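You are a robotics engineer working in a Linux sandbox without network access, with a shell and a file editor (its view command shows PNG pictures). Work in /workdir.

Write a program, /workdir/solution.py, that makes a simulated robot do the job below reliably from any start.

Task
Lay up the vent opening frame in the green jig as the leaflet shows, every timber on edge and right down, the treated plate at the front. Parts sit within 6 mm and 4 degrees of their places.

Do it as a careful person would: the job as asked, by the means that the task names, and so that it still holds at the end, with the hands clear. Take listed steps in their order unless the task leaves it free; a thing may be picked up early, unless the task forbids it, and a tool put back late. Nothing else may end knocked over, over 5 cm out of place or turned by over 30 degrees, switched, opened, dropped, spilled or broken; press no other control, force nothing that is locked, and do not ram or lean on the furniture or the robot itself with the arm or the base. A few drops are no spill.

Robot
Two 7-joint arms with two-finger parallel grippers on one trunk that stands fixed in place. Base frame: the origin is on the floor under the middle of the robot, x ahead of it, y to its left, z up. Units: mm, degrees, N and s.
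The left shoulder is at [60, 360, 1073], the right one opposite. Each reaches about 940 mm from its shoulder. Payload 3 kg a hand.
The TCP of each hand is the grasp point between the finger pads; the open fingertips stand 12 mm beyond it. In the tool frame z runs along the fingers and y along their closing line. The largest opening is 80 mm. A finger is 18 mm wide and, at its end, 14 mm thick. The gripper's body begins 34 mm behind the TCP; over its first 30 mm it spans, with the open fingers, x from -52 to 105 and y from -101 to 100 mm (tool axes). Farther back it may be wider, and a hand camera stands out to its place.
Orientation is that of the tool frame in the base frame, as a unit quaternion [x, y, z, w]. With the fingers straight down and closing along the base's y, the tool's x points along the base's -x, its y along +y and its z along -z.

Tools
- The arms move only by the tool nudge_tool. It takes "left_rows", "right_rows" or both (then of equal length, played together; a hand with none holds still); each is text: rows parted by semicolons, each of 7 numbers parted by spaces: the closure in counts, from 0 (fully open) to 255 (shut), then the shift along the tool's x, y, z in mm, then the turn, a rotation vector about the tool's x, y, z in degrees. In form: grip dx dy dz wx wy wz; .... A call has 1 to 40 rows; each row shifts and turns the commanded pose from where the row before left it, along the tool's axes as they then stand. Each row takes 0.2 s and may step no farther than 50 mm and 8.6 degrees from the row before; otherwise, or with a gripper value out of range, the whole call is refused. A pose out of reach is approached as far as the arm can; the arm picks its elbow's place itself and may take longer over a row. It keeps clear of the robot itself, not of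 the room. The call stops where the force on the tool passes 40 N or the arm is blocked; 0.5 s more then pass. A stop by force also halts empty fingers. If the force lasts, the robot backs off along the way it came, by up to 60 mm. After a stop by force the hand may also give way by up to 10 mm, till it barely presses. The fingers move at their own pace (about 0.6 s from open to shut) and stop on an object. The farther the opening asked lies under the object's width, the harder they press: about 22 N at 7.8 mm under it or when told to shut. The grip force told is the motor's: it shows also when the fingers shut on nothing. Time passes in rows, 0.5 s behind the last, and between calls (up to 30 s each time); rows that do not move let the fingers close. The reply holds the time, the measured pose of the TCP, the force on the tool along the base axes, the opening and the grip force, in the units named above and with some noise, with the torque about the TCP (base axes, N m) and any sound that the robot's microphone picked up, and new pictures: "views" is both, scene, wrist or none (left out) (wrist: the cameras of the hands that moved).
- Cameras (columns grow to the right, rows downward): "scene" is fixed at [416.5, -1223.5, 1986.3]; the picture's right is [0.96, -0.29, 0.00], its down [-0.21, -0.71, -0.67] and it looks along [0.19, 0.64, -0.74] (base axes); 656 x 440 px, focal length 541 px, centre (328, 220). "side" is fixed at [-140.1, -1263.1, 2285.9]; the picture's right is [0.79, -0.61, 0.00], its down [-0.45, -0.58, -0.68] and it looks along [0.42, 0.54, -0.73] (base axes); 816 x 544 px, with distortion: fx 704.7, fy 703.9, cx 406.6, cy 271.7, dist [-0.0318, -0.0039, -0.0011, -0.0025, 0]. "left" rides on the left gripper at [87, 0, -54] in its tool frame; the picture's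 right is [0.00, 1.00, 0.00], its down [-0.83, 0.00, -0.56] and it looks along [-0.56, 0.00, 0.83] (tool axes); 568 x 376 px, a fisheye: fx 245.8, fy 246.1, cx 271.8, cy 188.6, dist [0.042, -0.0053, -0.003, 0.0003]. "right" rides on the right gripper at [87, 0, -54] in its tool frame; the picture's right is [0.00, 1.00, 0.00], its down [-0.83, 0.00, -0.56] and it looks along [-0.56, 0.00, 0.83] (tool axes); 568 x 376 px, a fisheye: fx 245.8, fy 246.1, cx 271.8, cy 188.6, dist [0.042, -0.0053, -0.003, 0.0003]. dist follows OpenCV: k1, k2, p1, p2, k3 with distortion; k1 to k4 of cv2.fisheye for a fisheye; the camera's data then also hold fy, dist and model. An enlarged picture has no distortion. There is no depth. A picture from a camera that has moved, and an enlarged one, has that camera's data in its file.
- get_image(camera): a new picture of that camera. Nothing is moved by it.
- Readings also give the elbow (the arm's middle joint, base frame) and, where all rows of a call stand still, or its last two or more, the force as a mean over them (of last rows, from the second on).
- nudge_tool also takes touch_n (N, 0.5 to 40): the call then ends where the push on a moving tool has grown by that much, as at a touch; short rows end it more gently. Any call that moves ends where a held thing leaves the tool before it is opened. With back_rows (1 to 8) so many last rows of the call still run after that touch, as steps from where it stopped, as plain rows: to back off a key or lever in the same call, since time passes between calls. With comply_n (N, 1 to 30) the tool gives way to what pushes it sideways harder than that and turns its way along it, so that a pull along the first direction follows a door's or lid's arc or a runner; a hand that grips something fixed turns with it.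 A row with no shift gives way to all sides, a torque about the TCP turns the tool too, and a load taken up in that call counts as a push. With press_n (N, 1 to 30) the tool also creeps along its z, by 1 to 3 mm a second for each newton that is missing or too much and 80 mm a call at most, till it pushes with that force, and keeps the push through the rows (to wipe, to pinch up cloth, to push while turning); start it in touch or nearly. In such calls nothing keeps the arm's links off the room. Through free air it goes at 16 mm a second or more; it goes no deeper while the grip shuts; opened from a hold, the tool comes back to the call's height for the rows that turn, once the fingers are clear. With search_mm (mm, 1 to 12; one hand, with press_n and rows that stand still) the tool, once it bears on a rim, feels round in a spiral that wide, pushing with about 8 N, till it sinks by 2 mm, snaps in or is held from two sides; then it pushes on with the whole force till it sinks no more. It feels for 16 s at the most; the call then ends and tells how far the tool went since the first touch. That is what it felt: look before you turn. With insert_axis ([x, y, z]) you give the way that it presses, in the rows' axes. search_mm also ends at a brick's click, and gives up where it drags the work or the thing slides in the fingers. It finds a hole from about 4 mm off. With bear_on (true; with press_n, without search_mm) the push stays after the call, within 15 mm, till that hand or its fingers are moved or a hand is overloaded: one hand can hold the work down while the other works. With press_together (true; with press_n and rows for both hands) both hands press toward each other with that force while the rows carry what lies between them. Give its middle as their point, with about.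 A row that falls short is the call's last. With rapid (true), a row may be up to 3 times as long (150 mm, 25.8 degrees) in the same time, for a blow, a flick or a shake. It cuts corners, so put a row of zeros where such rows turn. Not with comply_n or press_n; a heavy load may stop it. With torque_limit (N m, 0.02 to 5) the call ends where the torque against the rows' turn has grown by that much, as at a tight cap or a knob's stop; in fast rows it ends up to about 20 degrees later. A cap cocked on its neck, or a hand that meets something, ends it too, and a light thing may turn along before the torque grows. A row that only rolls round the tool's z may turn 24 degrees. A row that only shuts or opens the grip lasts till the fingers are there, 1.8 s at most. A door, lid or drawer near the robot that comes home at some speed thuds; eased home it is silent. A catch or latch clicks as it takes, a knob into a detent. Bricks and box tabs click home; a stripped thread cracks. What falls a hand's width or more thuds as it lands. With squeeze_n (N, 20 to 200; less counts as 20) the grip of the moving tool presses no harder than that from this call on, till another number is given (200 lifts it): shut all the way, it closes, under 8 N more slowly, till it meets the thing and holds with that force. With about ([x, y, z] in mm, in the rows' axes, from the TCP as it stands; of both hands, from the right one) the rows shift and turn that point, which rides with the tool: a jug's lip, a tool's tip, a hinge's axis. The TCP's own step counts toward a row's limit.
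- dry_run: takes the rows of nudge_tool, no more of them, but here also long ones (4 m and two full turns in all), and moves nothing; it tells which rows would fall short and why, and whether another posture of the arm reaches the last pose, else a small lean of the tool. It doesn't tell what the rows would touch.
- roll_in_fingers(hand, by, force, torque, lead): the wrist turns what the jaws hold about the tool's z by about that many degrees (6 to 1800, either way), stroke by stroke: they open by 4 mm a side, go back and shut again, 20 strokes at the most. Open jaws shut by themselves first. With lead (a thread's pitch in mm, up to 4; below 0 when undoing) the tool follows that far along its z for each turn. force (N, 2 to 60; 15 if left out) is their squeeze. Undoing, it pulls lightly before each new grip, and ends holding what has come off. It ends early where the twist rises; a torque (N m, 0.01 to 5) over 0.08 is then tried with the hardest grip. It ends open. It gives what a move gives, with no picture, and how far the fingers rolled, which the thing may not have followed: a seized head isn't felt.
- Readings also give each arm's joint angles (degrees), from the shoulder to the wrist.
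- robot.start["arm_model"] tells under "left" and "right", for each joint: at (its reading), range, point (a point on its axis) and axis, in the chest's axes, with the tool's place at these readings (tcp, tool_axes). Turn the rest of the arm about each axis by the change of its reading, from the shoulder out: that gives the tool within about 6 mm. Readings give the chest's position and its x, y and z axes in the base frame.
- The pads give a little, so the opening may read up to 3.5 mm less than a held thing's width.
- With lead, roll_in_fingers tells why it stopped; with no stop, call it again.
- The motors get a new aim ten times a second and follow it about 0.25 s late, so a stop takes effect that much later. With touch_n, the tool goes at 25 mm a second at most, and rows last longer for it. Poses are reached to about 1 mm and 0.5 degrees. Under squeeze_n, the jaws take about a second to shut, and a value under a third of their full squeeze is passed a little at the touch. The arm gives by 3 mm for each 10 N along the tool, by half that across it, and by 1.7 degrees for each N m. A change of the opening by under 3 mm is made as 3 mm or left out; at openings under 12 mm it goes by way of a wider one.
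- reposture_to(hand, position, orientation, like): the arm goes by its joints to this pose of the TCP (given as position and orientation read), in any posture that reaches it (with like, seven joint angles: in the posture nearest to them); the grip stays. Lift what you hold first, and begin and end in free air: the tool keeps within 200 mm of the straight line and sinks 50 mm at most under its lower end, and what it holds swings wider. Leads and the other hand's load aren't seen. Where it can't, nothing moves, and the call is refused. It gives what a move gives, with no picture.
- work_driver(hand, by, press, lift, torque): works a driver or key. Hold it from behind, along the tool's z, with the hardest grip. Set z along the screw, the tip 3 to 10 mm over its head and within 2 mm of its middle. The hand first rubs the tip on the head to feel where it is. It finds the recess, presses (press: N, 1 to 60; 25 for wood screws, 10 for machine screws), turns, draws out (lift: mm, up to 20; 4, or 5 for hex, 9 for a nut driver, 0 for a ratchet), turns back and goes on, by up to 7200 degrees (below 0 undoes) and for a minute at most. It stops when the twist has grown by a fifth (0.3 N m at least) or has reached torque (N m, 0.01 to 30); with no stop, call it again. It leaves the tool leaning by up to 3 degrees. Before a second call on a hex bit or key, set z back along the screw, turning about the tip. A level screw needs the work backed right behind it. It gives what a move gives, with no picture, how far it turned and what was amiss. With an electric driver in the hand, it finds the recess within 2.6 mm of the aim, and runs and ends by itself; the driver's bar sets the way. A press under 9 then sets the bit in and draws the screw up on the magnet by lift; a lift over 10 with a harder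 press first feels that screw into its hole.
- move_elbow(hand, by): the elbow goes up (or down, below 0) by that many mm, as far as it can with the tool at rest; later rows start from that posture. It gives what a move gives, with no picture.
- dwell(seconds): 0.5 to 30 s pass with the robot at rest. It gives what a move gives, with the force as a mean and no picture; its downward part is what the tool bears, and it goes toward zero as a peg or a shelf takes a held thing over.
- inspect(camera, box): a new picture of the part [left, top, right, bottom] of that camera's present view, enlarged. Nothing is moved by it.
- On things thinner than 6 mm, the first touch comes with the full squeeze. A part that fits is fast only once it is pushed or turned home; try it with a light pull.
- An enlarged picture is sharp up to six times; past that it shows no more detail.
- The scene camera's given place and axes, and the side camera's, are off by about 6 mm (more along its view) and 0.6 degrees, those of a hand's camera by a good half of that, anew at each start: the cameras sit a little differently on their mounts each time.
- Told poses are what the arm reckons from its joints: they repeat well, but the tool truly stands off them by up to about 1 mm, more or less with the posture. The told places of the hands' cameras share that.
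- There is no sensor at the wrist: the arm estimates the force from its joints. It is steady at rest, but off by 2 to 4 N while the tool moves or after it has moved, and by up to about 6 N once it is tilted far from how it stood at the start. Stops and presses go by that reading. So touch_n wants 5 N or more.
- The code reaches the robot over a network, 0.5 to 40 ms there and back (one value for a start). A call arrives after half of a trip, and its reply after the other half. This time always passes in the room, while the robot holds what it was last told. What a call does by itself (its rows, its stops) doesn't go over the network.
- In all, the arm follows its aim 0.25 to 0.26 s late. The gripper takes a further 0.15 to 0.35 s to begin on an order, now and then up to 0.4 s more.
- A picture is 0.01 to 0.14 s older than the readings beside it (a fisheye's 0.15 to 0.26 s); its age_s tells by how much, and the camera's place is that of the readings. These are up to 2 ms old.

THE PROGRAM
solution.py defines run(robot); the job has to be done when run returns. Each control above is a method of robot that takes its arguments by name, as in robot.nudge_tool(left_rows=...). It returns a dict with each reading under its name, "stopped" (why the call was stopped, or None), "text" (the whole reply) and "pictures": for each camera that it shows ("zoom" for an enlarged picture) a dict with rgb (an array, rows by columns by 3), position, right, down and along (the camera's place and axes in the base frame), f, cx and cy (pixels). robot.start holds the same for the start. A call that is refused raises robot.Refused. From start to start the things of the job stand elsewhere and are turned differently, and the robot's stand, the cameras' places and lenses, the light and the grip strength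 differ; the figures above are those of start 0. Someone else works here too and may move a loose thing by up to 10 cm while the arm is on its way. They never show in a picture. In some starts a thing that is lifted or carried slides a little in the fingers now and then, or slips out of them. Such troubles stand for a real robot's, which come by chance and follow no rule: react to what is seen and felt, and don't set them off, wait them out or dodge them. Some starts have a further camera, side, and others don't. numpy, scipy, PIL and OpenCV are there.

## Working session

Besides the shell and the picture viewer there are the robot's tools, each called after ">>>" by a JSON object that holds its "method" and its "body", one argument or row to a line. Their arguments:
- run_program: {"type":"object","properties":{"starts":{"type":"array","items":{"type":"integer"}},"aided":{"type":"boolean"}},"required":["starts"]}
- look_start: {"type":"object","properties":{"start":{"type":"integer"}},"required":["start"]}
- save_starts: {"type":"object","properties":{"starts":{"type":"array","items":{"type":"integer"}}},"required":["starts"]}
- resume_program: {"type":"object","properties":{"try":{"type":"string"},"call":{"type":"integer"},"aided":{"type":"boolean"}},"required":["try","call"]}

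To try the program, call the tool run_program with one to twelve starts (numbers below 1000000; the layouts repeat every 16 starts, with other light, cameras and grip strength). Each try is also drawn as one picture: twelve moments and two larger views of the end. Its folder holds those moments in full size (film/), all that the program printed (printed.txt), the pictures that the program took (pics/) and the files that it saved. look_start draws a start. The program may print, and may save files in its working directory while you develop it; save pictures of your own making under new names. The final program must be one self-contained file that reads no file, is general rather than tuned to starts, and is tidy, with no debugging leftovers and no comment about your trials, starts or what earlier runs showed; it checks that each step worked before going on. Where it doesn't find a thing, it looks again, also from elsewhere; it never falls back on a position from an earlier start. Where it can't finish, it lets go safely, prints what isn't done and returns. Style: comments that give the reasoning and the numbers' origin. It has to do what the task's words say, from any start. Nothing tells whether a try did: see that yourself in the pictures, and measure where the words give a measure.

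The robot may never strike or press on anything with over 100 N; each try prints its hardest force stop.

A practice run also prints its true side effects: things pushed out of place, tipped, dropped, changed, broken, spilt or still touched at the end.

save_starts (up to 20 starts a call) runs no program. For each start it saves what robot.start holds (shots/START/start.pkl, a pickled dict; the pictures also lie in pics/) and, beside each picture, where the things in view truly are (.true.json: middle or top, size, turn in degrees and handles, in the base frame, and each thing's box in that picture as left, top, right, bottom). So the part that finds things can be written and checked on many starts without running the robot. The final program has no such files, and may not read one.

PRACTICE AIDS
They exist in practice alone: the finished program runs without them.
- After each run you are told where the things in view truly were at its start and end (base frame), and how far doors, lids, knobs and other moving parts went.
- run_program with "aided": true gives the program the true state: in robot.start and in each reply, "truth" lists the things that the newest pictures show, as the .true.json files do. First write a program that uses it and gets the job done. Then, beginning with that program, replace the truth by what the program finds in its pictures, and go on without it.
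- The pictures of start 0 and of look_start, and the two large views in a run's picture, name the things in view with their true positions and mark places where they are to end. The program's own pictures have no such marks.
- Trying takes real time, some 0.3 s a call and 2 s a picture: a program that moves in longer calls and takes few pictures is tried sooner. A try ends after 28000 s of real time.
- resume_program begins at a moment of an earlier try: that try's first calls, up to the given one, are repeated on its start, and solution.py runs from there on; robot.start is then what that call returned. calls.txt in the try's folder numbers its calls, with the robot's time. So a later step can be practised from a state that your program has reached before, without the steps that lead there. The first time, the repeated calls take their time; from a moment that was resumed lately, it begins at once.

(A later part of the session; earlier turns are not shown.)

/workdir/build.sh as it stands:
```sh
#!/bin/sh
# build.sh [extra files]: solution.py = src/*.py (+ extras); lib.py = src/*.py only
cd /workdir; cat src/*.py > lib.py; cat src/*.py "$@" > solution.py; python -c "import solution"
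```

```bash
cd /workdir; cat src/g_job.py
```

```text
# ---------------------------------------------------------------- the job

def cheapest(moves):
    return min(filter(None, moves), key=lambda move: move.cost, default=None)


class Job:
    def __init__(self, robot):
        self.arms = [Arm(robot, "right"), Arm(robot, "left")]
        self.timbers = []       # those whose place is known, apart from one in a hand
        self.leaflet = None
        self.area = None        # corners of the part of the bench on which timbers stood
        self.parked = set()
        self.made = []          # for each move so far: the timber, the tool at it, and its goal
        self.patience = 0       # the highest cost of a stroke that is still worth a try

    # ------------------------------------------------------------ moving about

    def height(self):
        """A height at which the empty hand clears everything, even with a lean."""
        return max([HIGH] + [t.heights()[1] for t in self.timbers]) + 55

    def park(self, arm):
        """Takes the arm up and out to its side, where the other one never comes."""
        if arm not in self.parked:
            rest = arm.frame.inv() @ Pose(PARKING[arm.name], DOWN)
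            try:
                arm.travel(rest, min(max(self.height(), arm.pose.p[2] + 40), rest.p[2]))
            except Mishap:
                if not arm.wound_up():
                    raise
            if arm.wound_up():
                arm.unwind()
            self.parked.add(arm)

    def use(self, arm):
        self.park(next(other for other in self.arms if other is not arm))
        if arm.wound_up():
            self.park(arm)
        self.parked.discard(arm)
        return arm

    def nearest(self, place):
        return min(self.arms, key=lambda arm: np.linalg.norm(arm.shoulder - place))

    def others(self, timber):
        return [t for t in self.timbers if t is not timber]

    def solids(self, timber=None):
        """All that the hand and this timber must keep clear of."""
        return FIXED + [self.leaflet] + self.others(timber)

    # ------------------------------------------------------------ getting to know the bench

    def find_jig(self, arm):
        """The jig's frame within some mm, from views down onto the bench."""
        for x, y in ((560, -150), (560, 0), (560, -350), (680, -150)):
            R = DOWN @ turn(Y, 10)
            arm.travel(Pose(np.array([x, y, 1250]) - R @ MOUNT.p, R), 0)
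            frame = spot_jig(arm.picture(), heights=range(740, 901, 20))
            if frame:
                return frame
        raise Stuck("the jig wasn't found")

    def calibrate(self, arm):
        """Fixes the jig's frame for this arm, and the error of its camera's mount.

        Views with the hand turned both ways tell the two apart; a touch gives the height.
        """
        views = []
        for x, y, z, twist, lean in ((-130, 60, 330, 0, 10), (-130, 150, 210, 0, 0),
                                     (-110, 90, 210, 90, 0), (-40, 170, 320, 90, 10),
                                     (30, 130, 300, 180, 5), (20, 150, 230, 180, 10)):
            R = turn(Z, -arm.side * twist) @ DOWN @ turn(Y, lean)
            arm.travel(Pose((x, arm.side * y, z) - R @ MOUNT.p, R), self.height())
            views.append(arm.picture())
        arm.frame, arm.error, _ = calibrate(views, arm.frame, False)
        above = Pose((16, arm.side * 110, RIM + TIP + 25), turn(Z, -arm.side * 90) @ DOWN)
        arm.opening = 0.0
        arm.travel(above, self.height())
        if not arm.feel(above.shifted(-50 * Z), force=7, step=2):
            raise Stuck("the jig's vent block wasn't felt where it was seen")
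        arm.frame = arm.frame.shifted(Z * (arm.pose.p[2] - RIM - TIP))
        arm.frame, arm.error, miss = calibrate(views, arm.frame, True)
        arm.opening = 80.0
        arm.move(above.shifted(100 * Z))
        if miss > 1.0:          # a good fit misses by 0.3 pixels
            raise Stuck("the jig's edges weren't made out")

    def missing(self):
        kinds = [slot.kind for slot in SLOTS]
        for timber in self.timbers:
            kinds.remove(timber.kind)
        return kinds

    def survey(self, arm):
        """Finds the timbers that stand on this arm's side of the jig."""
        eyes = [(x, arm.side * y, 390) for x, y in
                ((-150, 390), (20, 400), (70, 500), (20, 590), (-150, 570))]
        tops = lattice(range(-280, 361, 80), arm.side * np.arange(300, 681, 76), [BENCH + HIGH])
        views = arm.scan(eyes, tops, self.height())
        region = Box.spanning(-400, 400, arm.side * 270, arm.side * 720, BENCH - 5, 140)
        self.timbers += search(self.missing(), views, region, self.timbers, False)

    def rescan(self, place):
        """Looks round a place, to check the timbers known there and find those that are missing."""
        arm = self.use(self.nearest(place))
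        arm.opening = 80.0
        region = Box(Pose((*place[:2], 100)), (380, 380, 125))
        foot, span = place * (1, 1, 0), range(-270, 271, 90)
        eyes = [foot + (x, y, 400) for x, y in ((-110, -90), (50, -80), (-20, 0), (50, 80), (-110, 90))]
        views = arm.scan(eyes, foot + lattice(span, span, [HIGH]), 260)
        doubted = [t for t in self.timbers if self.recheck(t, views) is False]
        self.timbers = [t for t in self.timbers if t not in doubted]
        if self.missing():
            self.timbers += search(self.missing(), views, region, self.timbers, True, doubted)
        # One that was only covered by another is still where it was.
        for timber in doubted:
            if (timber.kind in self.missing() and gaps([timber], FIXED + self.timbers).min() > -5
                    and self.recheck(timber, views) is not False):
                self.timbers.append(timber)

    def recheck(self, timber, views):
        """Whether the views show the timber about where it was; None if they show too little."""
        blockers = JIG + self.others(timber)
        top = timber.corners()[np.argsort(timber.corners()[:, 2])[4:]]
        if (sum(view.shows(top, blockers) for view in views) > 1).sum() < 4:
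            return None
        fitted, clarity = self.fit(timber, views)
        if clarity > CLEAR:
            timber.pose = fitted.pose
        return bool(clarity > CLEAR)

    def fit(self, timber, views):
        """The timber fitted to the views; one that rests on a face is kept level."""
        axis = abs(timber.pose.R[2]).argmax()
        free = [(axis + 1) % 3, (axis + 2) % 3, axis + 3] if timber.level() else range(6)
        return refine(timber, views, JIG + self.others(timber), (9, 6, 4, 2.5), free, 32)

    def find_missing(self, place=None):
        """Looks at the place, then all over the bench, till all twelve timbers are known."""
        if place is not None:
            self.rescan(place)
        places = [np.array([x, y, 0.0]) for x in (-100, 120) for y in range(-600, 601, 240)]
        for other in sorted(places, key=lambda p: np.linalg.norm(p - (0 if place is None else place))):
            if self.missing():
                self.rescan(other)
        if self.missing():
            raise Stuck("not found: " + ", ".join(self.missing()))

    # ------------------------------------------------------------ one timber

    def confirm(self, timber, views):
        """Takes the timber's pose from the views, if they show it about where it was."""
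        fitted, clarity = self.fit(timber, views)
        if clarity < CLEAR or not same_place(timber, fitted, 8):
            self.timbers.remove(timber)
            raise Mishap("a timber isn't where it was", timber.pose.p)
        timber.pose = fitted.pose

    def close_views(self, arm, timber):
        """Views from above the timber's near end, and from both its sides if it doesn't stand."""
        top = timber.heights()[1]
        ends = timber.pose.apply(np.outer((-1, 1), X * timber.half[0])) + Z * timber.extent(Z) / 2
        end = min(ends, key=lambda point: np.linalg.norm(point - arm.shoulder))
        eyes = [np.array([*end[:2], top + 150])]
        if timber.tilt() > 0.5:
            across = unit(np.cross(Z, timber.pose.R[:, 0]))
            eyes += [timber.pose.p + 230 * Z + side * 70 * across for side in (-1, 1)]
        return [arm.look(eye, [end, timber.pose.p], self.height()) for eye in eyes]

    def pick(self, plan):
        """Looks at the timber closely, grips it and carries it to above its goal."""
        arm, timber = self.use(plan.arm), plan.timber
        arm.opening = plan.grasp.opening
        views = self.close_views(arm, timber)
        timber.pose = self.fit(timber, views)[0].pose
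        up = (timber.pose @ face_up(timber)[0]).R[:, 2]
        arm.travel(plan.contact().shifted(70 * up), self.height())
        self.confirm(timber, views + [arm.picture()])
        arm.move(plan.contact().shifted(40 * up))
        self.timbers.remove(timber)
        if arm.feel(plan.contact(), force=12):
            raise Mishap("the fingers met something", timber.pose.p)
        arm.take(timber)
        way = route(arm, arm.carried(), arm.held.pose.inv(), plan.goal, self.solids())
        if way is None:
            raise Mishap("there is no way to carry a timber", timber.pose.p)
        arm.move(arm.holding(way[0]), step=20)
        arm.check_hold()
        arm.move(*map(arm.holding, way), step=22, spin=6)

    def set_down(self, plan):
        arm = plan.arm
        arm.check_hold()
        arm.move(arm.holding(plan.goal.shifted(16 * Z)), step=20)
        arm.feel(arm.holding(plan.goal.shifted(-3 * Z)), force=10, step=3)
        timber = arm.let_go(plan.grasp.opening)
        self.timbers.append(timber.at(Pose([*timber.pose.p[:2], plan.goal.p[2]], plan.goal.R)))
        arm.move(arm.pose.shifted(60 * Z), step=15)

    def insert(self, plan):
        """Sets the timber in one end first, pushes that end home, and lowers the other.

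        That finds the slot from 2.5 mm off lengthwise; sideways the chamfers guide it by 3 mm.
        """
        arm, slot = plan.arm, plan.slot
        opening = min(arm.held.extent(Y) + 10 + 3 * plan.roll, 80)
        sideways = np.cross(Z, slot.toward)
        snug = 0.0 if slot.tilt else 1.0     # a cripple stays pushed against the sole plate
        shift = np.zeros(3)

        def at(*place):
            pose = slot.posed(plan.flip, plan.roll, *place)
            return arm.holding(pose.shifted(shift - plan.short * slot.home))

        for miss in (0, 2, -2, 0):
            shift = shift @ slot.toward * slot.toward + miss * sideways
            arm.check_hold()
            arm.move(at(slot.entry + DIP + 4, -4, -slot.aside, slot.tilt), step=15)
            deep = slot.entry - DIP
            stopped = arm.feel(at(deep, -4, -slot.aside, slot.tilt), at(deep, 2.5, -slot.aside, slot.tilt),
                               at(deep, 2.5, -slot.aside, 0), at(deep - 5, snug, -slot.aside, 0),
                               at(deep - 8, snug, 0.5, 0), force=25, step=3, spin=0.6)
            swing = arm.check_hold(stopped)
            if abs(swing) > 2.5 and slot.tilt:
                # It has caught at one end, so it belongs nearer to the other, now lower one.
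                shift -= 2 * slot.toward * np.sign(arm.carried().pose.R[:, 0] @ slot.toward
                                                   * arm.carried().pose.R[2, 0])
            elif not stopped:
                height = release_height(at(0, snug, 0.5), self.solids(), opening)
                if arm.feel(at(height or -1.5, snug, 0.5), force=18):
                    arm.check_hold(True)
                # A cripple isn't looked at in the fingers, so it may hang lower than reckoned.
                if arm.carried().pose.p[2] - HIGH / 2 < height + plan.roll / 3 + (22 if snug else 6):
                    break
            arm.move(arm.pose.shifted(Z * (slot.entry + DIP + 4 - arm.carried().heights()[0])), step=10)
        else:
            raise Stuck(f"the {slot.kind} doesn't go into its place")
        timber = arm.let_go(opening)
        self.timbers.append(timber.at(slot.box.pose.shifted(-plan.short * slot.home)))
        arm.move(arm.pose.shifted(60 * Z), step=15)
        if not plan.short:
            self.examine(arm, self.timbers[-1])

    def reach_in(self, stroke, start):
        """Takes the shut fingers down to where a stroke starts."""
        arm = self.use(stroke.arm)
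        arm.opening = 0.0
        clear = max(stroke.timber.heights()[1], HIGH) + TIP + 15
        arm.travel(start.shifted(Z * max(clear - start.p[2], 10)), self.height())
        if arm.feel(start, force=12):
            raise Mishap("the fingers met something", stroke.timber.pose.p)
        return arm

    def push_home(self, stroke, slot):
        """Slides a timber against what it is to lie beside."""
        arm = self.reach_in(stroke, stroke.path[0])
        arm.feel(stroke.path[-1], force=16, step=3)
        arm.move(arm.pose.shifted(-6 * slot.home), arm.pose.shifted(90 * Z - 6 * slot.home), step=15)
        arm.opening, stroke.timber.pose = 80.0, slot.box.pose
        self.examine(arm, stroke.timber)

    def stroke(self, stroke):
        """Tips or slides a timber, and looks what has come of it."""
        arm, timber, planned = self.use(stroke.arm), stroke.timber, stroke.timber.pose
        arm.opening = 80.0
        self.confirm(timber, self.close_views(arm, timber))
        start, touch, *rest = (timber.pose @ planned.inv() @ pose for pose in stroke.path)
        self.reach_in(stroke, start)
        way = unit(touch.p - start.p)
        if arm.feel(touch.shifted(4 * way), force=5, step=2):
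            rest = [pose.shifted(way * ((arm.pose.p - touch.p) @ way)) for pose in rest]
        if stroke.press:
            arm.play([np.zeros(6)] * 3 + arm.rows(rest, 4, 2), press_n=stroke.press)
        else:
            arm.play(arm.rows(rest, 3, 2))
        arm.play(arm.rows([arm.pose.shifted(100 * Z)], 12, 2))
        self.find_missing(stroke.end())

    def examine(self, arm, timber):
        """Measures from both sides how a timber has come to rest in its slot."""
        middle, across = timber.pose.p * (1, 1, 0), timber.pose.R[:, 1]
        top = timber.corners()[1::2]
        height = HIGH + max(170, 1.1 * timber.half[0])
        views = [arm.look(middle + side * 60 * across + height * Z, top, self.height()) for side in (-1, 1)]
        blockers = JIG + self.others(timber)
        fitted, clarity = refine(timber, views, blockers, (5, 4, 2.5), (0, 1, 2, 4, 5), 32)
        if clarity < CLEAR or not any(slot.holds(fitted) for slot in SLOTS):
            self.timbers.remove(timber)
            raise Mishap("a timber doesn't sit as it should", timber.pose.p)
        timber.pose = Pose([*fitted.pose.p[:2], HIGH / 2], turn(Z, fitted.pose.heading()))

    # ------------------------------------------------------------ the order of work

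    def loose(self):
        return [t for t in self.timbers if not any(slot.holds(t) for slot in SLOTS)]

    def open_slots(self):
        return [slot for slot in SLOTS if not any(map(slot.holds, self.timbers))]

    def worn(self, move):
        """An extra cost for a move like one that has been made before, so that others get a turn."""
        tool, end = move.contact(), move.end()
        return sum(45 * np.exp(-np.linalg.norm(tool.p - made.p) / 100 - np.linalg.norm(tool.R - made.R) / 2
                               - np.linalg.norm(end - ended) / 40)
                   for timber, made, ended in self.made
                   if timber.kind == move.timber.kind and same_place(timber, move.timber, 30))

    def best_carry(self, plans, solids, useful=lambda plan: True):
        """The cheapest useful plan for which there is a route; a high route costs more."""
        best = None
        plans = [plan._replace(cost=plan.cost + worn) for plan in plans
                 if (worn := self.worn(plan)) < self.patience + 40]
        for plan in sorted(plans, key=lambda plan: plan.cost)[:40]:
            if best and plan.cost >= best.cost - 5:
                break
            way = route(plan.arm, plan.timber, plan.grasp.tool, plan.goal, solids)
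            if way and useful(plan):
                cost = plan.cost + 0.5 * max(way[0].p[2] - 1.5 * HIGH - HEADROOM, 0)
                best = plan._replace(cost=cost) if not best or cost < best.cost else best
        return best

    def best_stroke(self, strokes):
        """The cheapest of the strokes that keep the timber on the bench and off the leaflet."""
        def astray(timber):
            low, high = self.area + ((-20, -40), (20, 40))
            return (np.linalg.norm(timber.pose.p[:2] - np.clip(timber.pose.p[:2], low, high))
                    + max(15 - gaps([timber], [self.leaflet]).min(), 0))

        best = cheapest(stroke._replace(cost=stroke.cost + self.worn(stroke)) for stroke in strokes
                        if astray(stroke.sweep[-1]) <= astray(stroke.timber))
        return best if best and best.cost < self.patience else None

    def slot_plans(self, timber, slots, solids):
        if timber.tilt() < 55:
            for arm in self.arms:
                options = grasps(arm, timber, solids)
                for slot in slots:
                    yield from into_slot(arm, timber, options, slot, solids)

    def tipping(self, timber, solids):
        return self.best_stroke(s for arm in self.arms for s in tippings(arm, timber, solids))

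    def put_aside(self, timber, solids, keep, helper, useful=lambda spot: True):
        """A plan to put the timber down on a useful spot outside the room that is to be kept."""
        options = [(arm, grasps(arm, timber, solids)) for arm in self.arms]
        if not any(found for _, found in options):
            return None
        spots = free_spots(timber, solids + keep, self.area, helper)
        plans = [plan for arm, found in options for plan in
                 itertools.islice(onto_spots(arm, timber, found, spots, solids), 400)]
        return self.best_carry(plans, solids, lambda plan: useful(timber.at(plan.goal)))

    def direct(self, timber, slots, solids, keep):
        """A move that takes the timber to one of the slots or, with none, out of the way."""
        if slots:
            return self.best_carry(self.slot_plans(timber, slots, solids), solids)
        return self.put_aside(timber, solids, keep, self.nearest(timber.pose.p))

    def indirect(self, timber, slots, solids, keep):
        """A move that brings a direct one nearer: to stand the timber up, hand it over or slide it."""
        def grip(spot):
            return cheapest(Carry(grasp.cost, arm, spot, grasp, spot.pose)
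                            for arm in self.arms for grasp in grasps(arm, spot, solids)[:1])

        gripped = grip(timber)
        fallen = timber.tilt() > 55 or (timber.tilt() > 6 and not gripped)
        if fallen and (move := self.tipping(timber, solids)):
            return move
        if gripped:
            helper = self.nearest((slots[0].box if slots else timber).pose.p)
            return slots and self.put_aside(timber, solids, keep, helper, lambda spot: (
                self.tipping(spot, solids) if fallen else any(self.slot_plans(spot, slots, solids))))
        tries = []
        for way, travel in sorted(shifts(timber, solids), key=lambda shift: shift[1]):
            # A standing timber would topple if it were dragged sideways by its top.
            slide = pushes if not fallen and timber.extent(way) < HIGH * 1.5 else drags
            move = self.best_stroke(s for arm in self.arms for s in slide(arm, timber, way, travel, solids))
            if move:
                after = timber.shifted((travel - 2) * way)
                later = grip(after) or (fallen and self.tipping(after, solids))
                if later:
                    return move._replace(later=later.room())
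                tries.append(move._replace(cost=move.cost + 0.1 * np.linalg.norm(
                    after.pose.p - self.nearest(after.pose.p).shoulder)))
        # As a last resort any slide will do, best toward the robot: it may settle another way.
        return cheapest(tries) if self.patience > 100 else None

    def solve(self, timbers, slots, keep, busy=()):
        """The next move for one of the timbers, or else for as few as can be of those in its way."""
        targets = timbers + [slot.box for slot in slots]
        near = [t for t in self.loose() if t not in busy and gaps([t], targets).min() < 110]
        near.sort(key=lambda t: gaps([t], targets).min())
        for gone in (list(some) for size in range(4) for some in itertools.combinations(near[:6], size)):
            for method in (self.direct, self.indirect):
                move = cheapest(method(t, slots, [s for s in self.solids(t) if s not in gone], keep)
                                for t in timbers if t not in gone)
                if move and gone:
                    move = self.solve(gone, [], keep + move.room(), [*busy, move.timber])
                if move:
                    return move
        return None

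    def next_move(self):
        """What to do toward filling a slot of the leaflet's next step, and the slot for a push."""
        waiting = self.open_slots()
        slots = [slot for slot in waiting if slot.step == waiting[0].step]
        for slot, timber in itertools.product(SLOTS, self.timbers):
            short = slot.lacks(timber)
            # It is pushed 3 mm past its place, to take up the play of the joints behind it.
            if short and (slot in waiting and timber in self.loose() or slot.holds(timber)
                          and gaps([timber], [s.shaft for s in slots]).min() < -2.5):
                stroke = self.best_stroke(s for arm in self.arms for s in pushes(
                    arm, timber, slot.home, short + 3, self.solids(timber)))
                if stroke:
                    return stroke, slot
        # What has fallen into the jig is seen to first, before it is built in.
        shafts = [slot.shaft for slot in waiting]
        for timber in sorted(self.loose(), key=lambda t: -t.heights()[1]):
            if gaps([timber], shafts).min() < -2.5 or (timber.tilt() > 6 and gaps([timber], FRAME).min() < 0):
                wanted = timber.kind == slots[0].kind
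                move = wanted and self.solve([timber], slots, shafts) or self.solve([timber], [], shafts)
                if move:
                    return move, None
        # A cripple far back takes a leaning hand, for which the finished frame leaves no room.
        for timber in self.loose():
            if timber.kind == "cripple" and not any(grasps(arm, timber, FIXED + FRAME) for arm in self.arms):
                move = timber.tilt() < 6 and self.direct(timber, [], self.solids(timber), FRAME)
                if move:
                    return move, None
        return self.solve([t for t in self.loose() if t.kind == slots[0].kind], slots, shafts), None

    def advance(self):
        for timber in self.timbers:
            timber.pose = upright(timber)
        for self.patience in (50, 95, 200):
            move, slot = self.next_move()
            if move:
                break
        else:
            raise Stuck(f"no {self.open_slots()[0].kind} can be got to its place")
        self.made.append((move.timber.at(move.timber.pose), move.contact(), move.end()))
        if slot:
            self.push_home(move, slot)
        elif isinstance(move, Stroke):
            self.stroke(move)
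        else:
            self.pick(move)
            (self.insert if move.slot else self.set_down)(move)

    def withdraw(self):
        """After a mishap: frees the hand at work and takes it up."""
        for arm in self.arms:
            if arm not in self.parked:
                if arm.held:
                    arm.feel(arm.pose.shifted(-Z * (arm.carried().heights()[0] - BENCH + 3)), force=10)
                    arm.held = None
                if arm.opening < THICK:
                    arm.grip(THICK + 10)
                arm.play(arm.rows([arm.pose.shifted(Z * max(200 - arm.pose.p[2], 20))], 15, 5))

    def work(self):
        right, left = self.arms
        frame = self.find_jig(self.use(right))
        for arm in self.arms:
            arm.frame = frame
        for arm in self.arms:
            self.calibrate(self.use(arm))
            self.survey(arm)
            left.frame = left.frame if arm is left else right.frame
        behind = lattice((250, 450), (-220, 50, 320), (0, 150))
        self.leaflet = find_leaflet(left.scan([(-80, 200, 400), (-80, 0, 400)], behind, 200))
        self.find_missing()
        middles = np.array([t.pose.p[:2] for t in self.timbers])
        self.area = np.array([middles.min(0) + (20, 0), middles.max(0)])
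        for _ in range(45):     # fourteen moves do it when nothing goes wrong
            if not self.open_slots():
                return
            try:
                self.advance()
            except Mishap as mishap:
                self.withdraw()
                self.find_missing(mishap.place)


def run(robot):
    job = Job(robot)
    try:
        job.work()
    except (Stuck, Mishap, robot.Refused) as trouble:
        print("Stopped:", trouble)
        job.withdraw()
    for arm in job.arms:
        job.park(arm)
    if job.open_slots():
        print("Not in place:", ", ".join(slot.kind for slot in job.open_slots()))
```

```bash
cd /workdir; cat tmp/mock.py; cat tmp/m_base.py tmp/m_gen.py tmp/m_dbg.py tmp/dbg.py tmp/res.py
```

```text
# development mock: MuJoCo bench with floating hands; perception replaced by noisy truth
import sys; sys.path.insert(0,'/workdir')
import mujoco,json,glob,pickle,time,cv2,numpy as np,lib
from lib import *
from data import KIND
from scipy.spatial.transform import Rotation as Rot
np.set_printoptions(suppress=True,linewidth=200,precision=0)
J0=np.array([711,-150,818.])
LF={0:(231,265,279,-159),1:(227,291,373,-105),2:(231,222,354,-163),3:(250,294,329,-119),8:(313,178,262,-240),15:(379,215,344,-201),4:(208,316,327,-87),5:(405,186,286,-217),6:(293,321,262,-98),7:(370,184,314,-233),9:(333,300,239,-109),10:(282,163,286,-257),11:(374,225,304,-189),12:(252,240,316,-175),13:(390,251,312,-162),14:(253,377,234,-43)}
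def layout(s):
    T={}
    for f in glob.glob(f'/workdir/shots/{s}/pics/*.true.json'):
        for x in json.load(open(f))['things']:
            if x['name'] in KIND: T[str(x['centre'])]=x
    tim=[Box.timber(KIND[x['name']],Pose([x['centre'][0]-711,x['centre'][1]+150,26.5],turn(Z,x['yaw']))) for _,x in sorted(T.items())]
    bl,br=np.array(LF[s],float).reshape(2,2); d=bl-br
    return tim,Box(Pose((*(bl+br)/2,BENCH),turn(Z,np.degrees(np.arctan2(-d[0],d[1]))))@Pose(R=turn(Y,30))@Pose((30,0,148)),(38,220,158))
def quat(R): return np.roll(Rot.from_matrix(R).as_quat(),1)
def mat(q): return Rot.from_quat(np.roll(q,-1)).as_matrix()
def f(v): return ' '.join(f'{x:.6f}' for x in np.ravel(v))
def geom(b,extra=''): return f'<geom type="box" size="{f(b.half/1e3)}" pos="{f(b.pose.p/1e3)}" quat="{f(quat(b.pose.R))}" {extra}/>'
def verts(kind):
    h=Box.timber(kind).half; g=2 if kind=='cripple' else 0
    return [c*(h-CHAMFER*np.eye(3)[a])/1e3 for c in CORNERS for a in range(3) if a!=g]
class Refused(Exception): pass
class World:
    Refused=Refused
    def __init__(s,timbers,leaflet,rng):
        s.rng=rng; s.kinds=[t.kind for t in timbers]; s.leaflet=leaflet
        mu=rng.uniform(.38,.5); hands=''
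        for h in('left','right'):
            P=hand_parts(0.0); body=''.join(geom(Box(b.pose,b.half-1),'contype="2" conaffinity="1" mass="0" friction="0.6"') for b in P[4:])
            fing=''
            for k,sd in enumerate((-1,1)):
                fing+=f'''<body gravcomp="1"><joint name="{h}f{k}" type="slide" axis="0 {sd} 0" damping="350" range="0 0.04" armature="0.5"/>{geom(Box(P[k].pose,(9,7,11+TIP)),f'name="{h}p{k}" contype="2" conaffinity="1" priority="1" friction="1.0" mass="0.05"')}{geom(Box(P[2+k].pose.shifted((0,0,-1.5)),(9,6,22)),'contype="2" conaffinity="1" mass="0.02" friction="0.5"')}</body>'''
            hands+=f'''<body name="{h}" gravcomp="1"><inertial pos="0 0 0" mass="3" diaginertia="0.03 0.03 0.03"/>'''+''.join(f'<joint name="{h}{i}" type="slide" axis="{f(np.eye(3)[i])}" stiffness="{k}" damping="{1.6*np.sqrt(3*k)}"/>' for i,k in enumerate((4500,4500,2800)))+f'<joint name="{h}3" type="ball" stiffness="45" damping="2"/>{body}{fing}</body>'
        xml=f'''<mujoco><option timestep="0.002" cone="elliptic" impratio="8" integrator="implicitfast"/><compiler angle="radian"/>
<default><geom solref="0.006 1" solimp="0.95 0.99 0.001" friction="{mu}"/></default>
<asset>{''.join(f'<mesh name="{k}" vertex="{f(verts(k))}"/>' for k in LENGTH)}</asset><worldbody>
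{geom(Box.spanning(-286,560,-720,800,-60,BENCH))}{geom(BASE)}{''.join(map(geom,JIG))}{geom(Box(leaflet.pose@Pose((-20,0,0)),(10,210,148)),'name="leaflet"')}<geom type="plane" size="5 5 1" pos="0 0 -0.818"/>
{''.join(f'<body name="t{i}"><freejoint/><geom type="mesh" mesh="{t.kind}" mass="{LENGTH[t.kind]*WEIGHT/9.81}"/></body>' for i,t in enumerate(timbers))}{hands}</worldbody>
<equality>{''.join(f'<joint joint1="{h}f0" joint2="{h}f1" solref="0.005 1"/>' for h in('left','right'))}</equality>
<actuator>{''.join(f'<position joint="{h}f{k}" kp="6000" forcerange="-30 30"/>' for h in('left','right') for k in(0,1))}</actuator></mujoco>'''
        s.m=m=mujoco.MjModel.from_xml_string(xml); s.d=d=mujoco.MjData(m); s.n=len(timbers)
        for i,t in enumerate(timbers): s.put(i,t.pose)
        s.q={h:m.joint(h+'0').qposadr[0] for h in('left','right')}; s.v={h:m.joint(h+'0').dofadr[0] for h in('left','right')}
        s.cmd={}; s.clock=0; s.calls=0; s.hold=None; s.slip_at=None; s.slips=0; s.slip_chance=0; s.peak=0; s.leaf=0; s.lg=m.geom('leaflet').id; s.events=[]; s.limp=0
        for k,h in enumerate(('left','right')):
            s.jump(h,Pose(PARKING[h]-J0,DOWN)); d.qpos[s.q[h]+7:s.q[h]+9]=0.04; d.ctrl[2*k:2*k+2]=0.04
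        mujoco.mj_step(m,d,100); s.start=s.reply(None)
    def put(s,i,p): s.d.qpos[7*i:7*i+7]=[*p.p/1e3,*quat(p.R)]; s.d.qvel[6*i:6*i+6]=0
    def truth(s): return [Box.timber(k,Pose(s.d.qpos[7*i:7*i+3]*1e3,mat(s.d.qpos[7*i+3:7*i+7]))) for i,k in enumerate(s.kinds)]
    def tool(s,h): q=s.d.qpos[s.q[h]:]; return Pose(q[:3]*1e3,mat(q[3:7]))
    def width(s,h): return s.d.qpos[s.q[h]+7:s.q[h]+9].sum()*1e3
    def aim(s,h,p): s.cmd[h]=p; s.m.qpos_spring[s.q[h]:s.q[h]+7]=[*p.p/1e3,*quat(p.R)]
    def jump(s,h,p): s.aim(h,p); q=s.q[h]; s.d.qpos[q:q+7]=s.m.qpos_spring[q:q+7]; s.d.qvel[s.v[h]:s.v[h]+6]=0
    def force(s,h):
        q,v=s.q[h],s.v[h]; return np.array([4500,4500,2800])*(s.d.qpos[q:q+3]-s.m.qpos_spring[q:q+3])+s.m.dof_damping[v:v+3]*s.d.qvel[v:v+3]
    def reply(s,stop,text=''):
        r=dict(stopped=stop,text=text,clock=s.clock)
        for h in s.q:
            t=s.tool(h); r.update({h+'_position':t.p+J0,h+'_orientation':Rot.from_matrix(t.R).as_quat(),h+'_gripper_width':s.width(h),h+'_wrist_force':s.force(h),h+'_joint angles':np.zeros(7)})
        return r
    def reposture_to(s,hand,position,orientation,like): s.jump(hand,Pose(np.array(position)-J0,DOWN)); return s.reply(None)
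    def reach(s,h,p):
        x,y,z=(p.p+J0-WRIST_BACK*p.R[:,2]-SHOULDER[h])@p.R
        return np.hypot(z,np.hypot(x,y)-WRIST_SIDE)<720
    def tick(s,h):
        mujoco.mj_step(s.m,s.d,10); s.clock+=0.02
        if s.d.ncon and (s.d.contact.geom==s.lg).any(): s.leaf+=1
        if s.limp and s.clock>s.limp: s.limp=0; s.pads(h,1.0)
        if s.hold is not None:
            i,seat,z0=s.hold; z=s.d.qpos[7*i+2]*1e3
            if s.slip_at is None and z>z0+15:
                s.slip_at=s.clock+s.rng.uniform(*s.window) if s.rng.random()<s.slip_chance else np.inf
            if s.slip_at is not None and s.clock>s.slip_at:
                s.slip_at=np.inf; s.slips+=1; s.limp=s.clock+0.5; s.pads(h,1e-4); s.on_slip()
            if np.linalg.norm(s.tool(h).local(s.d.qpos[7*i:7*i+3]*1e3)-seat)>30: s.hold=None; return True
    window=(0.2,9)
    def on_slip(s): pass
    def pads(s,h,mu):
        for k in(0,1): s.m.geom(f'{h}p{k}').friction[0]=mu
    def calm(s,h,a,b):
        if s.hold is not None or abs(s.d.qvel[:6*s.n]).max()>0.02: return False
        return hand_room([a,b],80.0,s.truth()+FIXED+[s.leaflet]).min()>28
    def nudge_tool(s,left_rows=None,right_rows=None,touch_n=None,press_n=None):
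        h='left' if left_rows else 'right'; k=0 if left_rows else 2; s.calls+=1
        rows=np.array([r.split() for r in (left_rows or right_rows).split(';')],float)
        if len(rows)>40 or np.linalg.norm(rows[:,1:4],axis=1).max()>50 or np.linalg.norm(rows[:,4:],axis=1).max()>8.6: raise Refused(str(abs(rows).max(0)))
        f0=s.force(h); stop=None; text=''
        for row in [*rows,None]:
            a=s.cmd[h]; step=np.zeros(6) if row is None else row[1:]; b=a.nudged(step)
            if row is not None:
                want=0.04*(1-row[0]/255)
                if want>0.001: s.hold=None
                s.d.ctrl[k:k+2]=want if want>0.001 else -0.002
                if not s.reach(h,b) and step.any(): text='out of reach'; b=a; step=step*0
            if not press_n and s.calm(h,a,b):
                s.jump(h,b); s.clock+=0.2; s.d.qpos[s.q[h]+7:s.q[h]+9]=max(s.d.ctrl[k],0)
                if text: break
                continue
            n=25 if row is None else max(10,int(np.linalg.norm(step[:3])/0.5) if touch_n else 0)
            way=unit(b.p-a.p)
            for j in range(n):
                p=s.cmd[h].nudged(step/n) if press_n else a.nudged(step*(j+1)/n)
                if press_n: p=p.shifted(p.R[:,2]*np.clip(2*(press_n+s.force(h)@p.R[:,2]),-20,16)*0.02)
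                s.aim(h,p)
                if s.tick(h): stop='the held thing left the tool'; break
                F=s.force(h); s.peak=max(s.peak,np.linalg.norm(F))
                if np.linalg.norm(F)>40: stop='force'; s.events.append('force stop'); break
                if touch_n and row is not None and -(F-f0)@way>touch_n: stop='touch'; break
            if stop or text: break
        if stop:
            t=s.tool(h); s.aim(h,Pose(t.p,s.cmd[h].R))
            for j in range(25): s.tick(h)
        if s.hold is None and s.d.ctrl[k]<0 and s.width(h)>30 and not s.limp:
            t=s.tool(h); T=s.truth(); i=int(np.argmin([distances(t.p[None],[b])[0] for b in T])); s.hold=(i,t.local(T[i].pose.p),T[i].pose.p[2]); s.slip_at=None
        return s.reply(stop,text)
    def rest(s):
        for _ in range(100):
            if abs(s.d.qvel[:6*s.n]).max()<0.02: break
            mujoco.mj_step(s.m,s.d,20)
FLIPS=[np.eye(3),turn(X,180),turn(Y,180),turn(Z,180)]
class Eye:
    def __init__(s,arm): s.camera=arm.pose@MOUNT
    def shows(s,p,b=()): return np.ones(len(p),bool)
def attach(W):
    rng=W.rng
    def seen(t,level=None):
        p=t.pose.shifted(rng.normal(size=3)*(0.4,0.4,0.3))
        t=t.at(Pose(p.p,turn(rng.normal(size=3),0.1)@p.R))
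        if abs(t.pose.R[2]).max()>np.cos(np.radians(1.2)):
            z=t.pose.p[2]; t=levelled(t,FIXED)[0]; t.pose.p[2]=z
        return t
    def near(timber):
        c=[t for t in W.truth() if t.kind==timber.kind and same_place(t,timber,14)]
        if not c: return None
        t=c[0]; return t.at(max((t.pose@Pose(R=F) for F in FLIPS),key=lambda p:np.trace(p.R.T@timber.pose.R)))
    def refine(timber,*a,**k):
        t=near(timber); return (seen(t),0.8) if t else (timber,0.0)
    def search(kinds,views,region,known,fallen,hunches=()):
        W.rest(); return [seen(t) for t in W.truth() if t.pose.p[2]>-50 and not any(k.kind==t.kind and same_place(k,t,14) for k in known)]
    def in_fingers(held,view,pushed):
        if W.hold is None: return held,0
        t=W.truth()[W.hold[0]]; tool=view.camera@MOUNT.inv()
        return held.at(max((tool.inv()@t.pose@Pose(R=F) for F in FLIPS),key=lambda p:np.trace(p.R.T@held.pose.R))),0.5
    def picture(arm,*a):
        arm.play([np.zeros(6)]*2); return Eye(arm)
    lib.refine,lib.search,lib.in_fingers,Arm.picture=refine,search,in_fingers,picture
    job=Job(W)
    for a in job.arms: a.frame=Pose(J0); job.parked.add(a)
    job.timbers=[seen(t) for t in W.truth()]; job.leaflet=W.leaflet
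    return job
COL={'sole plate':(90,170,110),'top plate':(150,200,230),'king stud':(120,160,240),'header':(200,170,120),'jack stud':(200,130,200),'cripple':(80,220,240),'sill':(180,180,255)}
def picture(T,leaflet=None,mid=(0,0),span=800,size=400,extra=(),label=''):
    eye=np.array([mid[0]-420,mid[1]-150,1000.]); f=unit(np.array([*mid,20])-eye); r=unit(np.cross(f,Z)); R=np.array([r,np.cross(f,r),f]).T
    u,v=np.meshgrid(np.arange(size)-size/2,np.arange(int(size*.8))-size*.4); rays=np.stack([u,v,0*u+size*1100/span],-1)@R.T
    im=np.zeros(u.shape+(3,)); depth=np.full(u.shape,np.inf)
    things=[(Box.spanning(-286,560,-720,800,-60,BENCH),(110,120,130)),(BASE,(140,150,160))]+[(b,(70,100,30)) for b in JIG]+[(t,COL[t.kind]) for t in T]+[(b,(60,60,255)) for b in extra]+([(leaflet,(255,255,255))] if leaflet else [])
    for b,c in things:
        o=b.pose.local(eye); d=rays@b.pose.R+1e-9; a1,a2=(-b.half-o)/d,(b.half-o)/d; lo=np.minimum(a1,a2); t=lo.max(-1); ok=(t<np.maximum(a1,a2).min(-1))&(t<depth)&(t>0)
        ax=lo.argmax(-1); P=abs(o+d*t[...,None]); edge=((b.half-P)<1.6).sum(-1)>1
        im[ok]=(np.array(c)*((0.55+0.45*abs(b.pose.R[2])[ax])*np.where(edge,.45,1))[...,None])[ok]; depth[ok]=t[ok]
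    im=im.astype(np.uint8); cv2.putText(im,label,(4,16),0,0.5,(255,255,255),1); return im
def tiles(ims,name='a',cols=4):
    ims=list(ims)
    while len(ims)%cols: ims.append(ims[0]*0)
    cv2.imwrite(f'/workdir/pics/{name}.png',np.vstack([np.hstack(ims[i:i+cols]) for i in range(0,len(ims),cols)]))
def correct(W):
    T=W.truth()
    return [any(t.kind==sl.kind and np.linalg.norm(t.pose.p-sl.box.pose.p)<6 and abs(np.diag(sl.box.pose.R.T@t.pose.R)).min()>np.cos(np.radians(4)) for t in T) for sl in SLOTS]
def pack(T): return [(t.kind,t.pose.p,t.pose.R) for t in T]
def unpack(L): return [Box.timber(k,Pose(p,R)) for k,p,R in L]
# whole job in the mock without slips; keeps the state before every move
from mock import *
out={}
for s in map(int,sys.argv[1:]):
    t0=time.time(); T,L=layout(s); W=World(T,L,np.random.default_rng(s)); job=attach(W)
    m=np.array([t.pose.p[:2] for t in job.timbers]); job.area=np.array([m.min(0)+(20,0),m.max(0)]); S=[]
    for i in range(30):
        if not job.open_slots(): break
        S.append(pack(W.truth()))
        try: job.advance()
        except Mishap as e: print('  mishap',e,e.place); job.withdraw(); job.find_missing(e.place)
        except Stuck as e: print('  stuck',e); break
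    print(s,sum(correct(W)),len(S),f'{W.clock:.0f}s sim {time.time()-t0:.0f}s real peak {W.peak:.0f}',W.events,W.leaf,flush=True)
    pickle.dump(S,open(f'/workdir/tmp/states{s}.pkl','wb'))
# forced slips: saves the states that they lead to
from mock import *
part=int(sys.argv[1]); out=[]; rng=np.random.default_rng(100+part); t0=time.time()
while time.time()-t0<float(sys.argv[2]):
    s=int(rng.choice([k for k in range(16) if k!=10])); S=pickle.load(open(f'states{s}.pkl','rb')); i=int(rng.integers(len(S)))
    T0,L=layout(s); W=World(unpack(S[i]),L,rng); job=attach(W); m=np.array([t.pose.p[:2] for t in T0]); job.area=np.array([m.min(0)+(20,0),m.max(0)])
    if any(sl.lacks(t) for sl in job.open_slots() for t in job.loose()): continue
    W.slip_chance=1; W.window=(0.2,11); who=[]
    W.on_slip=lambda: who.append((W.hold[0],W.truth()[W.hold[0]].pose.p))
    try: job.advance(); continue
    except Mishap as e: job.withdraw(); W.rest()
    except Stuck as e: continue
    if who: out.append(dict(s=s,i=i,T=pack(W.truth()),who=who[0][0],at=who[0][1],leaf=W.leaf,before=S[i]))
pickle.dump(out,open(f'slips{part}.pkl','wb')); print(len(out))
from m_rec import *
S=load()
def why(k):
    x=S[k]; W,job=recover(x,k,plan_only=True); t=job.timbers[x['who']]; solids=job.solids(t)
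    print(k,t.kind,t.pose.p,round(t.pose.heading()),round(t.tilt()),'pitch',round(np.degrees(np.arcsin(t.pose.R[2,0]))))
    for side in(-1,1):
        s=Section(t,side)
        if not -8<s.roll<84: continue
        cx,_,cz=s.rolled(s.roll).apply((0,0,s.depth-3)); gap=s.leeway(cx,max(cz-5,12),X,solids); wall=cx+gap
        print('  out',np.round(s.frame.R[:,0],1).tolist(),'roll',round(s.roll),'gap',round(gap),'sink',[round(s.leeway(u,0,-Z,solids)) for u in(-2,30)],'sweep',gaps(s.sweep(),solids).min().round(),gaps(s.sweep(wall),solids).min().round(),end=' ')
        for name,o in(('rake',s.rakes(0)),('lever',s.levers(wall))):
            for a in job.arms:
                r=[p for c,p in o if all(map(a.reaches,p+[p[0].shifted(70*Z),p[-1].shifted(70*Z)]))]
                print(name,a.name[0],len(r),np.round(max([hand_room(p,0,solids).min() for p in r],default=-99)),end='; ')
        print()
    return picture(W.truth(),W.leaflet,t.pose.p[:2],span=560,size=370,label=str(k))
if __name__=='__main__': tiles([why(int(k)) for k in sys.argv[1:]])


# ======== development wrapper (not part of the solution)
import pickle as _pk, time as _tm, sys as _sys, traceback as _tb
np.set_printoptions(suppress=True, linewidth=220, precision=1)
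_K={'treated sole plate':'sole plate','top plate':'top plate','king stud':'king stud','header piece':'header','jack stud':'jack stud','cripple block':'cripple','rough sill':'sill'}
_S={'truth':[],'clock':0,'n':0,'views':[],'short':[],'job':None,'states':[]}
def log(*a,short=False):
    t=' '.join(str(x) for x in a)
    with open('log.txt','a') as f: f.write(f"{_S['n']:4d} {_S['clock']:5.0f} {t}\n")
    if short: _S['short'].append(f"[{_S['n']}] {t}")
class _Proxy:
    def __init__(s,r): s._r=r; s.start=r.start; s.Refused=r.Refused; _S['truth']=r.start.get('truth',[])
    def __getattr__(s,name):
        def call(**k):
            _S['n']+=1
            r=getattr(s._r,name)(**k)
            if r.get('truth'): _S['truth']=r['truth']
            _S['clock']=r.get('clock',_S['clock']); _S['reply']=r
            for h in('left','right'):
                j=r.get(h+'_joint angles')
                if j is not None and (h+'_rows' in k or k.get('hand')==h):
                    w=max(abs(j[0]),abs(j[2]),abs(j[4]))
                    if abs(w-_S.get(h,0))>20 and max(w,_S.get(h,0))>70 or name=='reposture_to': log('   joints',name[:5],h,np.round(j),np.round(r[h+'_position']))
                    if abs(w-_S.get(h,0))>20: _S[h]=w
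            if r.get('stopped'): log('   stop:',r['stopped'][:110], np.array(r.get('left_wrist_force' if 'left_rows' in k else 'right_wrist_force')))
            if 'out of reach' in r.get('text',''): log('   SHORT',[l for l in r['text'].split('\n') if 'out of reach' in l][0][-90:],short=True)
            snd=[l for l in r.get('text','').split('\n') if 'thud' in l or 'sound' in l.lower()]
            if snd: log('   sound:',snd[0][:100])
            return r
        return call
def _true(t):
    c=[x for x in _S['truth'] if _K.get(x['name'])==t.kind]
    if not c: return ''
    x=min(c,key=lambda x:np.linalg.norm(np.array(x['centre'])-(710,-150,818)-t.pose.p))
    d=t.pose.p-(np.array(x['centre'])-(710,-150,818))
    return f"err {d} yaw {(t.pose.heading()-x['yaw']+90)%180-90:.1f} truetilt {x['tilt']}"
def _show(t): return f"{t.kind} {t.pose.p} h{t.pose.heading():.1f} t{t.tilt():.1f} {_true(t)}"
def _wrap(owner,name,before=None,after=None):
    f=getattr(owner,name) if not isinstance(owner,dict) else owner[name]
    def g(*a,**k):
        if before: before(*a,**k)
        r=f(*a,**k)
        if after: after(r,*a,**k)
        return r
    if isinstance(owner,dict): owner[name]=g
    else: setattr(owner,name,g)
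def _view(r,self,picture,tcp,opening,frame=Pose(),error=np.zeros(6)):
    st=[f.name for f in _tb.extract_stack() if f.name not in('g','<listcomp>','<genexpr>')]
    _S['views'].append(dict(n=_S['n'],meta={k:v for k,v in picture.items() if k!='rgb'},tcp=np.array(tcp),opening=opening,frame=(frame.p,frame.R),error=np.array(error),stack=st[-7:-1],truth=_S['truth']))
_wrap(View,'__init__',after=_view)
def _state(job):
    _S['states'].append(dict(n=_S['n'],timbers=[(t.kind,t.pose.p,t.pose.R) for t in job.timbers],truth=_S['truth'],arms={a.name:(a.frame.p,a.frame.R,a.error,a.aim.p,a.aim.R,a.opening) for a in job.arms},leaflet=job.leaflet and (job.leaflet.pose.p,job.leaflet.pose.R,job.leaflet.half),area=job.area,parked=[a.name for a in job.parked]))
_wrap(Job,'__init__',after=lambda r,j,*a:_S.update(job=j))
_wrap(Job,'advance',before=_state)
_wrap(Job,'calibrate',after=lambda r,j,a:log('cal',a.name,a.frame.p,round(a.frame.heading(),2),a.error))
_wrap(Job,'survey',after=lambda r,j,a:[log('  seen',_show(t)) for t in j.timbers if t.pose.p[1]*a.side>0])
_wrap(globals(),'find_leaflet',after=lambda r,*a:log('leaflet',(r.pose@Pose((-30,0,0))).apply([(0,210,-148),(0,-210,-148)])[:,:2].round().tolist()))
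def _pick(j,p):
    g=p.grasp.tool; M=g.R if g.R[1,1]>0 else turn(Z,180)@g.R
    log(f"PICK {p.arm.name} {_show(p.timber)} d{44.5-g.p[2]:.0f} L{turn_of(DOWN@M)[1]:.0f} u{g.p[0]:.0f} o{p.grasp.opening:.0f} r{p.roll} -> {'slot' if p.slot else 'bench'} {p.goal.p}")
_wrap(Job,'pick',before=_pick)
_wrap(Job,'fit',after=lambda r,j,t,v:(len(v)<5 or r[1]<0.5) and log('  fit',len(v),_show(r[0]),f'clarity {r[1]:.2f}'))
_wrap(Arm,'take',after=lambda r,a,t:log('  took',a.width,_S['reply'].get(a.name+'_finger_force'),_show(a.carried())))
_wrap(globals(),'in_fingers',after=lambda r,h,v,*a:log(f"  hold slide {(h.pose.p-r[0].pose.p)@h.pose.R[:,2]:.1f} swing {turn_of(r[0].pose.R@h.pose.R.T)[1]:.1f} score {r[1]:.2f}"))
_wrap(Arm,'feel',after=lambda r,a,*p,**k:log('  feel',r,'tcp',a.pose.p,'F',a.force,_show(a.carried()) if a.held else ''))
def _refine(r,t,v,b=(),spans=None,free=None,most=16):
    if _sys._getframe(2).f_code.co_name=='examine': log('  exam',_show(r[0]),f'clarity {r[1]:.2f}')
_wrap(globals(),'refine',after=_refine)
_wrap(Job,'rescan',before=lambda j,p:(_state(j),log('RESCAN',p,j.missing())),after=lambda r,j,p:([log('  loose',_show(t)) for t in j.loose() if not t.level() or t.tilt()>1 or t.pose.p[2]>28 or not any(k==t.kind and np.linalg.norm(p-t.pose.p)<3 for k,p,R in _S['states'][-1]['timbers'])],log('  missing',j.missing())))
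_wrap(Mishap,'__init__',before=lambda m,why,place:log('MISHAP',why,np.round(place),short=True))
_wrap(Stuck,'__init__',before=lambda m,*a:log('STUCK',*a,short=True))
_run=run
def run(robot):
    t0=_tm.time()
    try: _run(_Proxy(robot))
    except Exception: log('CRASH',_tb.format_exc()[-900:],short=True)
    _state(_S['job'])
    _pk.dump({k:_S[k] for k in('views','states')},open('dbg.pkl','wb'))
    log('END',f"{_tm.time()-t0:.0f}s real, {len(_S['views'])} views, open {len(_S['job'].open_slots())}",short=True)
    print('\n'.join(_S['short'][-8:]))


def restore(robot,path,n):
    """Job as it was at the last saved state before call n."""
    S=_pk.load(open(path,'rb'))['states']; st=[s for s in S if s['n']<=n][-1]
    job=Job(robot); job.timbers=[Box.timber(k,Pose(p,R)) for k,p,R in st['timbers']]
    for a in job.arms:
        p,R,e,ap,aR,o=st['arms'][a.name]; a.frame=Pose(p,R); a.error=e; a.opening=o
        if st['n']==n: a.aim=Pose(ap,aR)
        if a.name in st['parked']: job.parked.add(a)
    job.leaflet=Box(Pose(*st['leaflet'][:2]),st['leaflet'][2]); job.area=st['area']
    return job
```

```bash
cd /workdir; ./build.sh; ps aux | grep python | head; cd tmp; export OMP_NUM_THREADS=1; (timeout 200 python -m cProfile -o p14.prof m_rec.py - 14 > o14.txt 2>&1 &) ; timeout 200 python m_rec.py - 16 17; sleep 5; cat o14.txt
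```

```text
agent     8072  0.0  0.0   4320  2692 ?        S    23:43   0:00 grep python
16 ok 11s sol flat pitched jig high | lso:rake24 lso:rake34 rso:drag2 rso:drag45 rso:drag45 rso:drag26 lso:rake36 lso:rake43 lso:rake21 rso  
17 FAIL 38s kin flat pitched bench low | lki rki:drag0 rki:drag33 rki:drag30 rki:drag18 rki:rake20 rki:drag20 rki:rake18 rki:drag1 rki:rake47 rki:drag41 rki:drag30 rki:drag0 rki:rake9 rki rhe rhe:home12 rhe:home48 lhe>-185,354 rhe lja lja>-185,354  
14 ok 6s kin flat pitched jig low | rki:drag0 rki:rake0 rki  
```

```bash
cd /workdir; cat > tmp/par.sh <<'E'
# par.sh out k...: recovery cases on both cores, one process per case
export OMP_NUM_THREADS=1; cd /workdir/tmp; o=$1; shift; : > $o
echo "$@" | tr ' ' '\n' | xargs -P 2 -I{} sh -c "timeout 150 python m_rec.py - {} >> $o 2>&1 || echo {} TIMEOUT >> $o"
sort -n $o
E
cat tmp/m_cls.py; timeout 570 sh tmp/par.sh o.txt 66 92 98 143 146 192 207 221 225 242 257
```

```text
from mock import *
import collections
S=pickle.load(open('slips0.pkl','rb'))+pickle.load(open('slips1.pkl','rb'))
def cls(t):
    R=t.pose.R; pitch=np.degrees(np.arcsin(abs(R[2,0]))); roll=np.degrees(np.arctan2(abs(R[2,1]),abs(R[2,2]))); lo=t.heights()[0]
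    if lo<-100: return 'FLOOR'
    where='jig' if gaps([t],[Box.spanning(-214,214,-274,274,0,400)]).min()<0 else 'bench'
    if t.kind=='cripple': return f"cripple {'up' if t.tilt()<2 else 'tilted' if t.tilt()<30 else 'down'} {where}"
    return f"{'edge' if roll<8 else 'steep' if roll<35 else 'lean' if roll<80 else 'flat'} {'level' if pitch<1.5 else 'pitched'} {where} {'low' if lo<20 else 'high'}"
if __name__=='__main__':
    C=collections.Counter(); O=collections.Counter(); K=collections.Counter()
    for k,x in enumerate(S):
        T=unpack(x['T']); B=unpack(x['before']); C[cls(T[x['who']])]+=1
        for j,(a,b) in enumerate(zip(T,B)):
            if j!=x['who'] and a.tilt()>3: O[cls(a)]+=1
        if x['leaf']: K['leaf']+=1
    for k,v in sorted(C.items()): print(v,k)
    print(O,K)
    pick=[k for k,x in enumerate(S) if unpack(x['T'])[x['who']].tilt()>35 and unpack(x['T'])[x['who']].kind!='cripple']
    print(len(pick),collections.Counter(unpack(S[k]['T'])[S[k]['who']].kind for k in pick))
    tiles([picture(unpack(S[k]['T']),layout(S[k]['s'])[1],unpack(S[k]['T'])[S[k]['who']].pose.p[:2]*(0,1),label=str(k),size=300) for k in pick[:25]],cols=5)
66 ok 17s top lean level jig low | rto:drag91 rki>37,-390 rto:drag8 rto:drag48 rto:lever48  
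92 TIMEOUT
98 ok 16s sol flat pitched jig high | lso:drag0 !was lso:drag22 !was lki>-206,379 lso:rake9 !was lso:rake10 lso  
143 ok 53s hea flat pitched jig low | rhe:rake30 rhe:drag1 rhe:drag33 lhe>-178,354 rhe rhe:home12 rhe:rake47 !was rcr>-178,-396 rhe:drag35 rhe:rake4 rhe lja lja>-178,354 rja rcr rcr:home14 lcr rcr:home14 rcr rsi:rake0  
146 ok 6s top flat level jig low | rto:drag8 rki>54,-386 rto:drag44 rto:lever48  
192 ok 50s kin flat pitched bench low | rki:drag0 rki:rake39 rki:drag10 rhe>-168,354 rki:rake2 rki rhe rhe:home12 lhe>-168,354 rhe lja lja>-168,354 rja rcr rcr:home14 lcr rcr:home14 rcr:rake0  
207 ok 20s top lean level bench low | rcr>-206,-581 rto:drag0 rki:lever0 rki>-206,394 rto:drag0 rto:drag30 rto:rake13 rto  
221 TIMEOUT
225 ok 10s sol flat level jig high | lso:drag0 rso:drag34 lso:rake49 lso:drag0 lso:rake49 lso  
242 TIMEOUT
257 ok 19s top flat level jig high | rto:drag0 rto:drag17 rto:drag27 rto:rake24 rto:drag0 rto:rake49 rto:drag38 rto:drag33 rto:rake43 rto:rake34 rto:drag2 rto:rake43 rto ['force stop'] 
```

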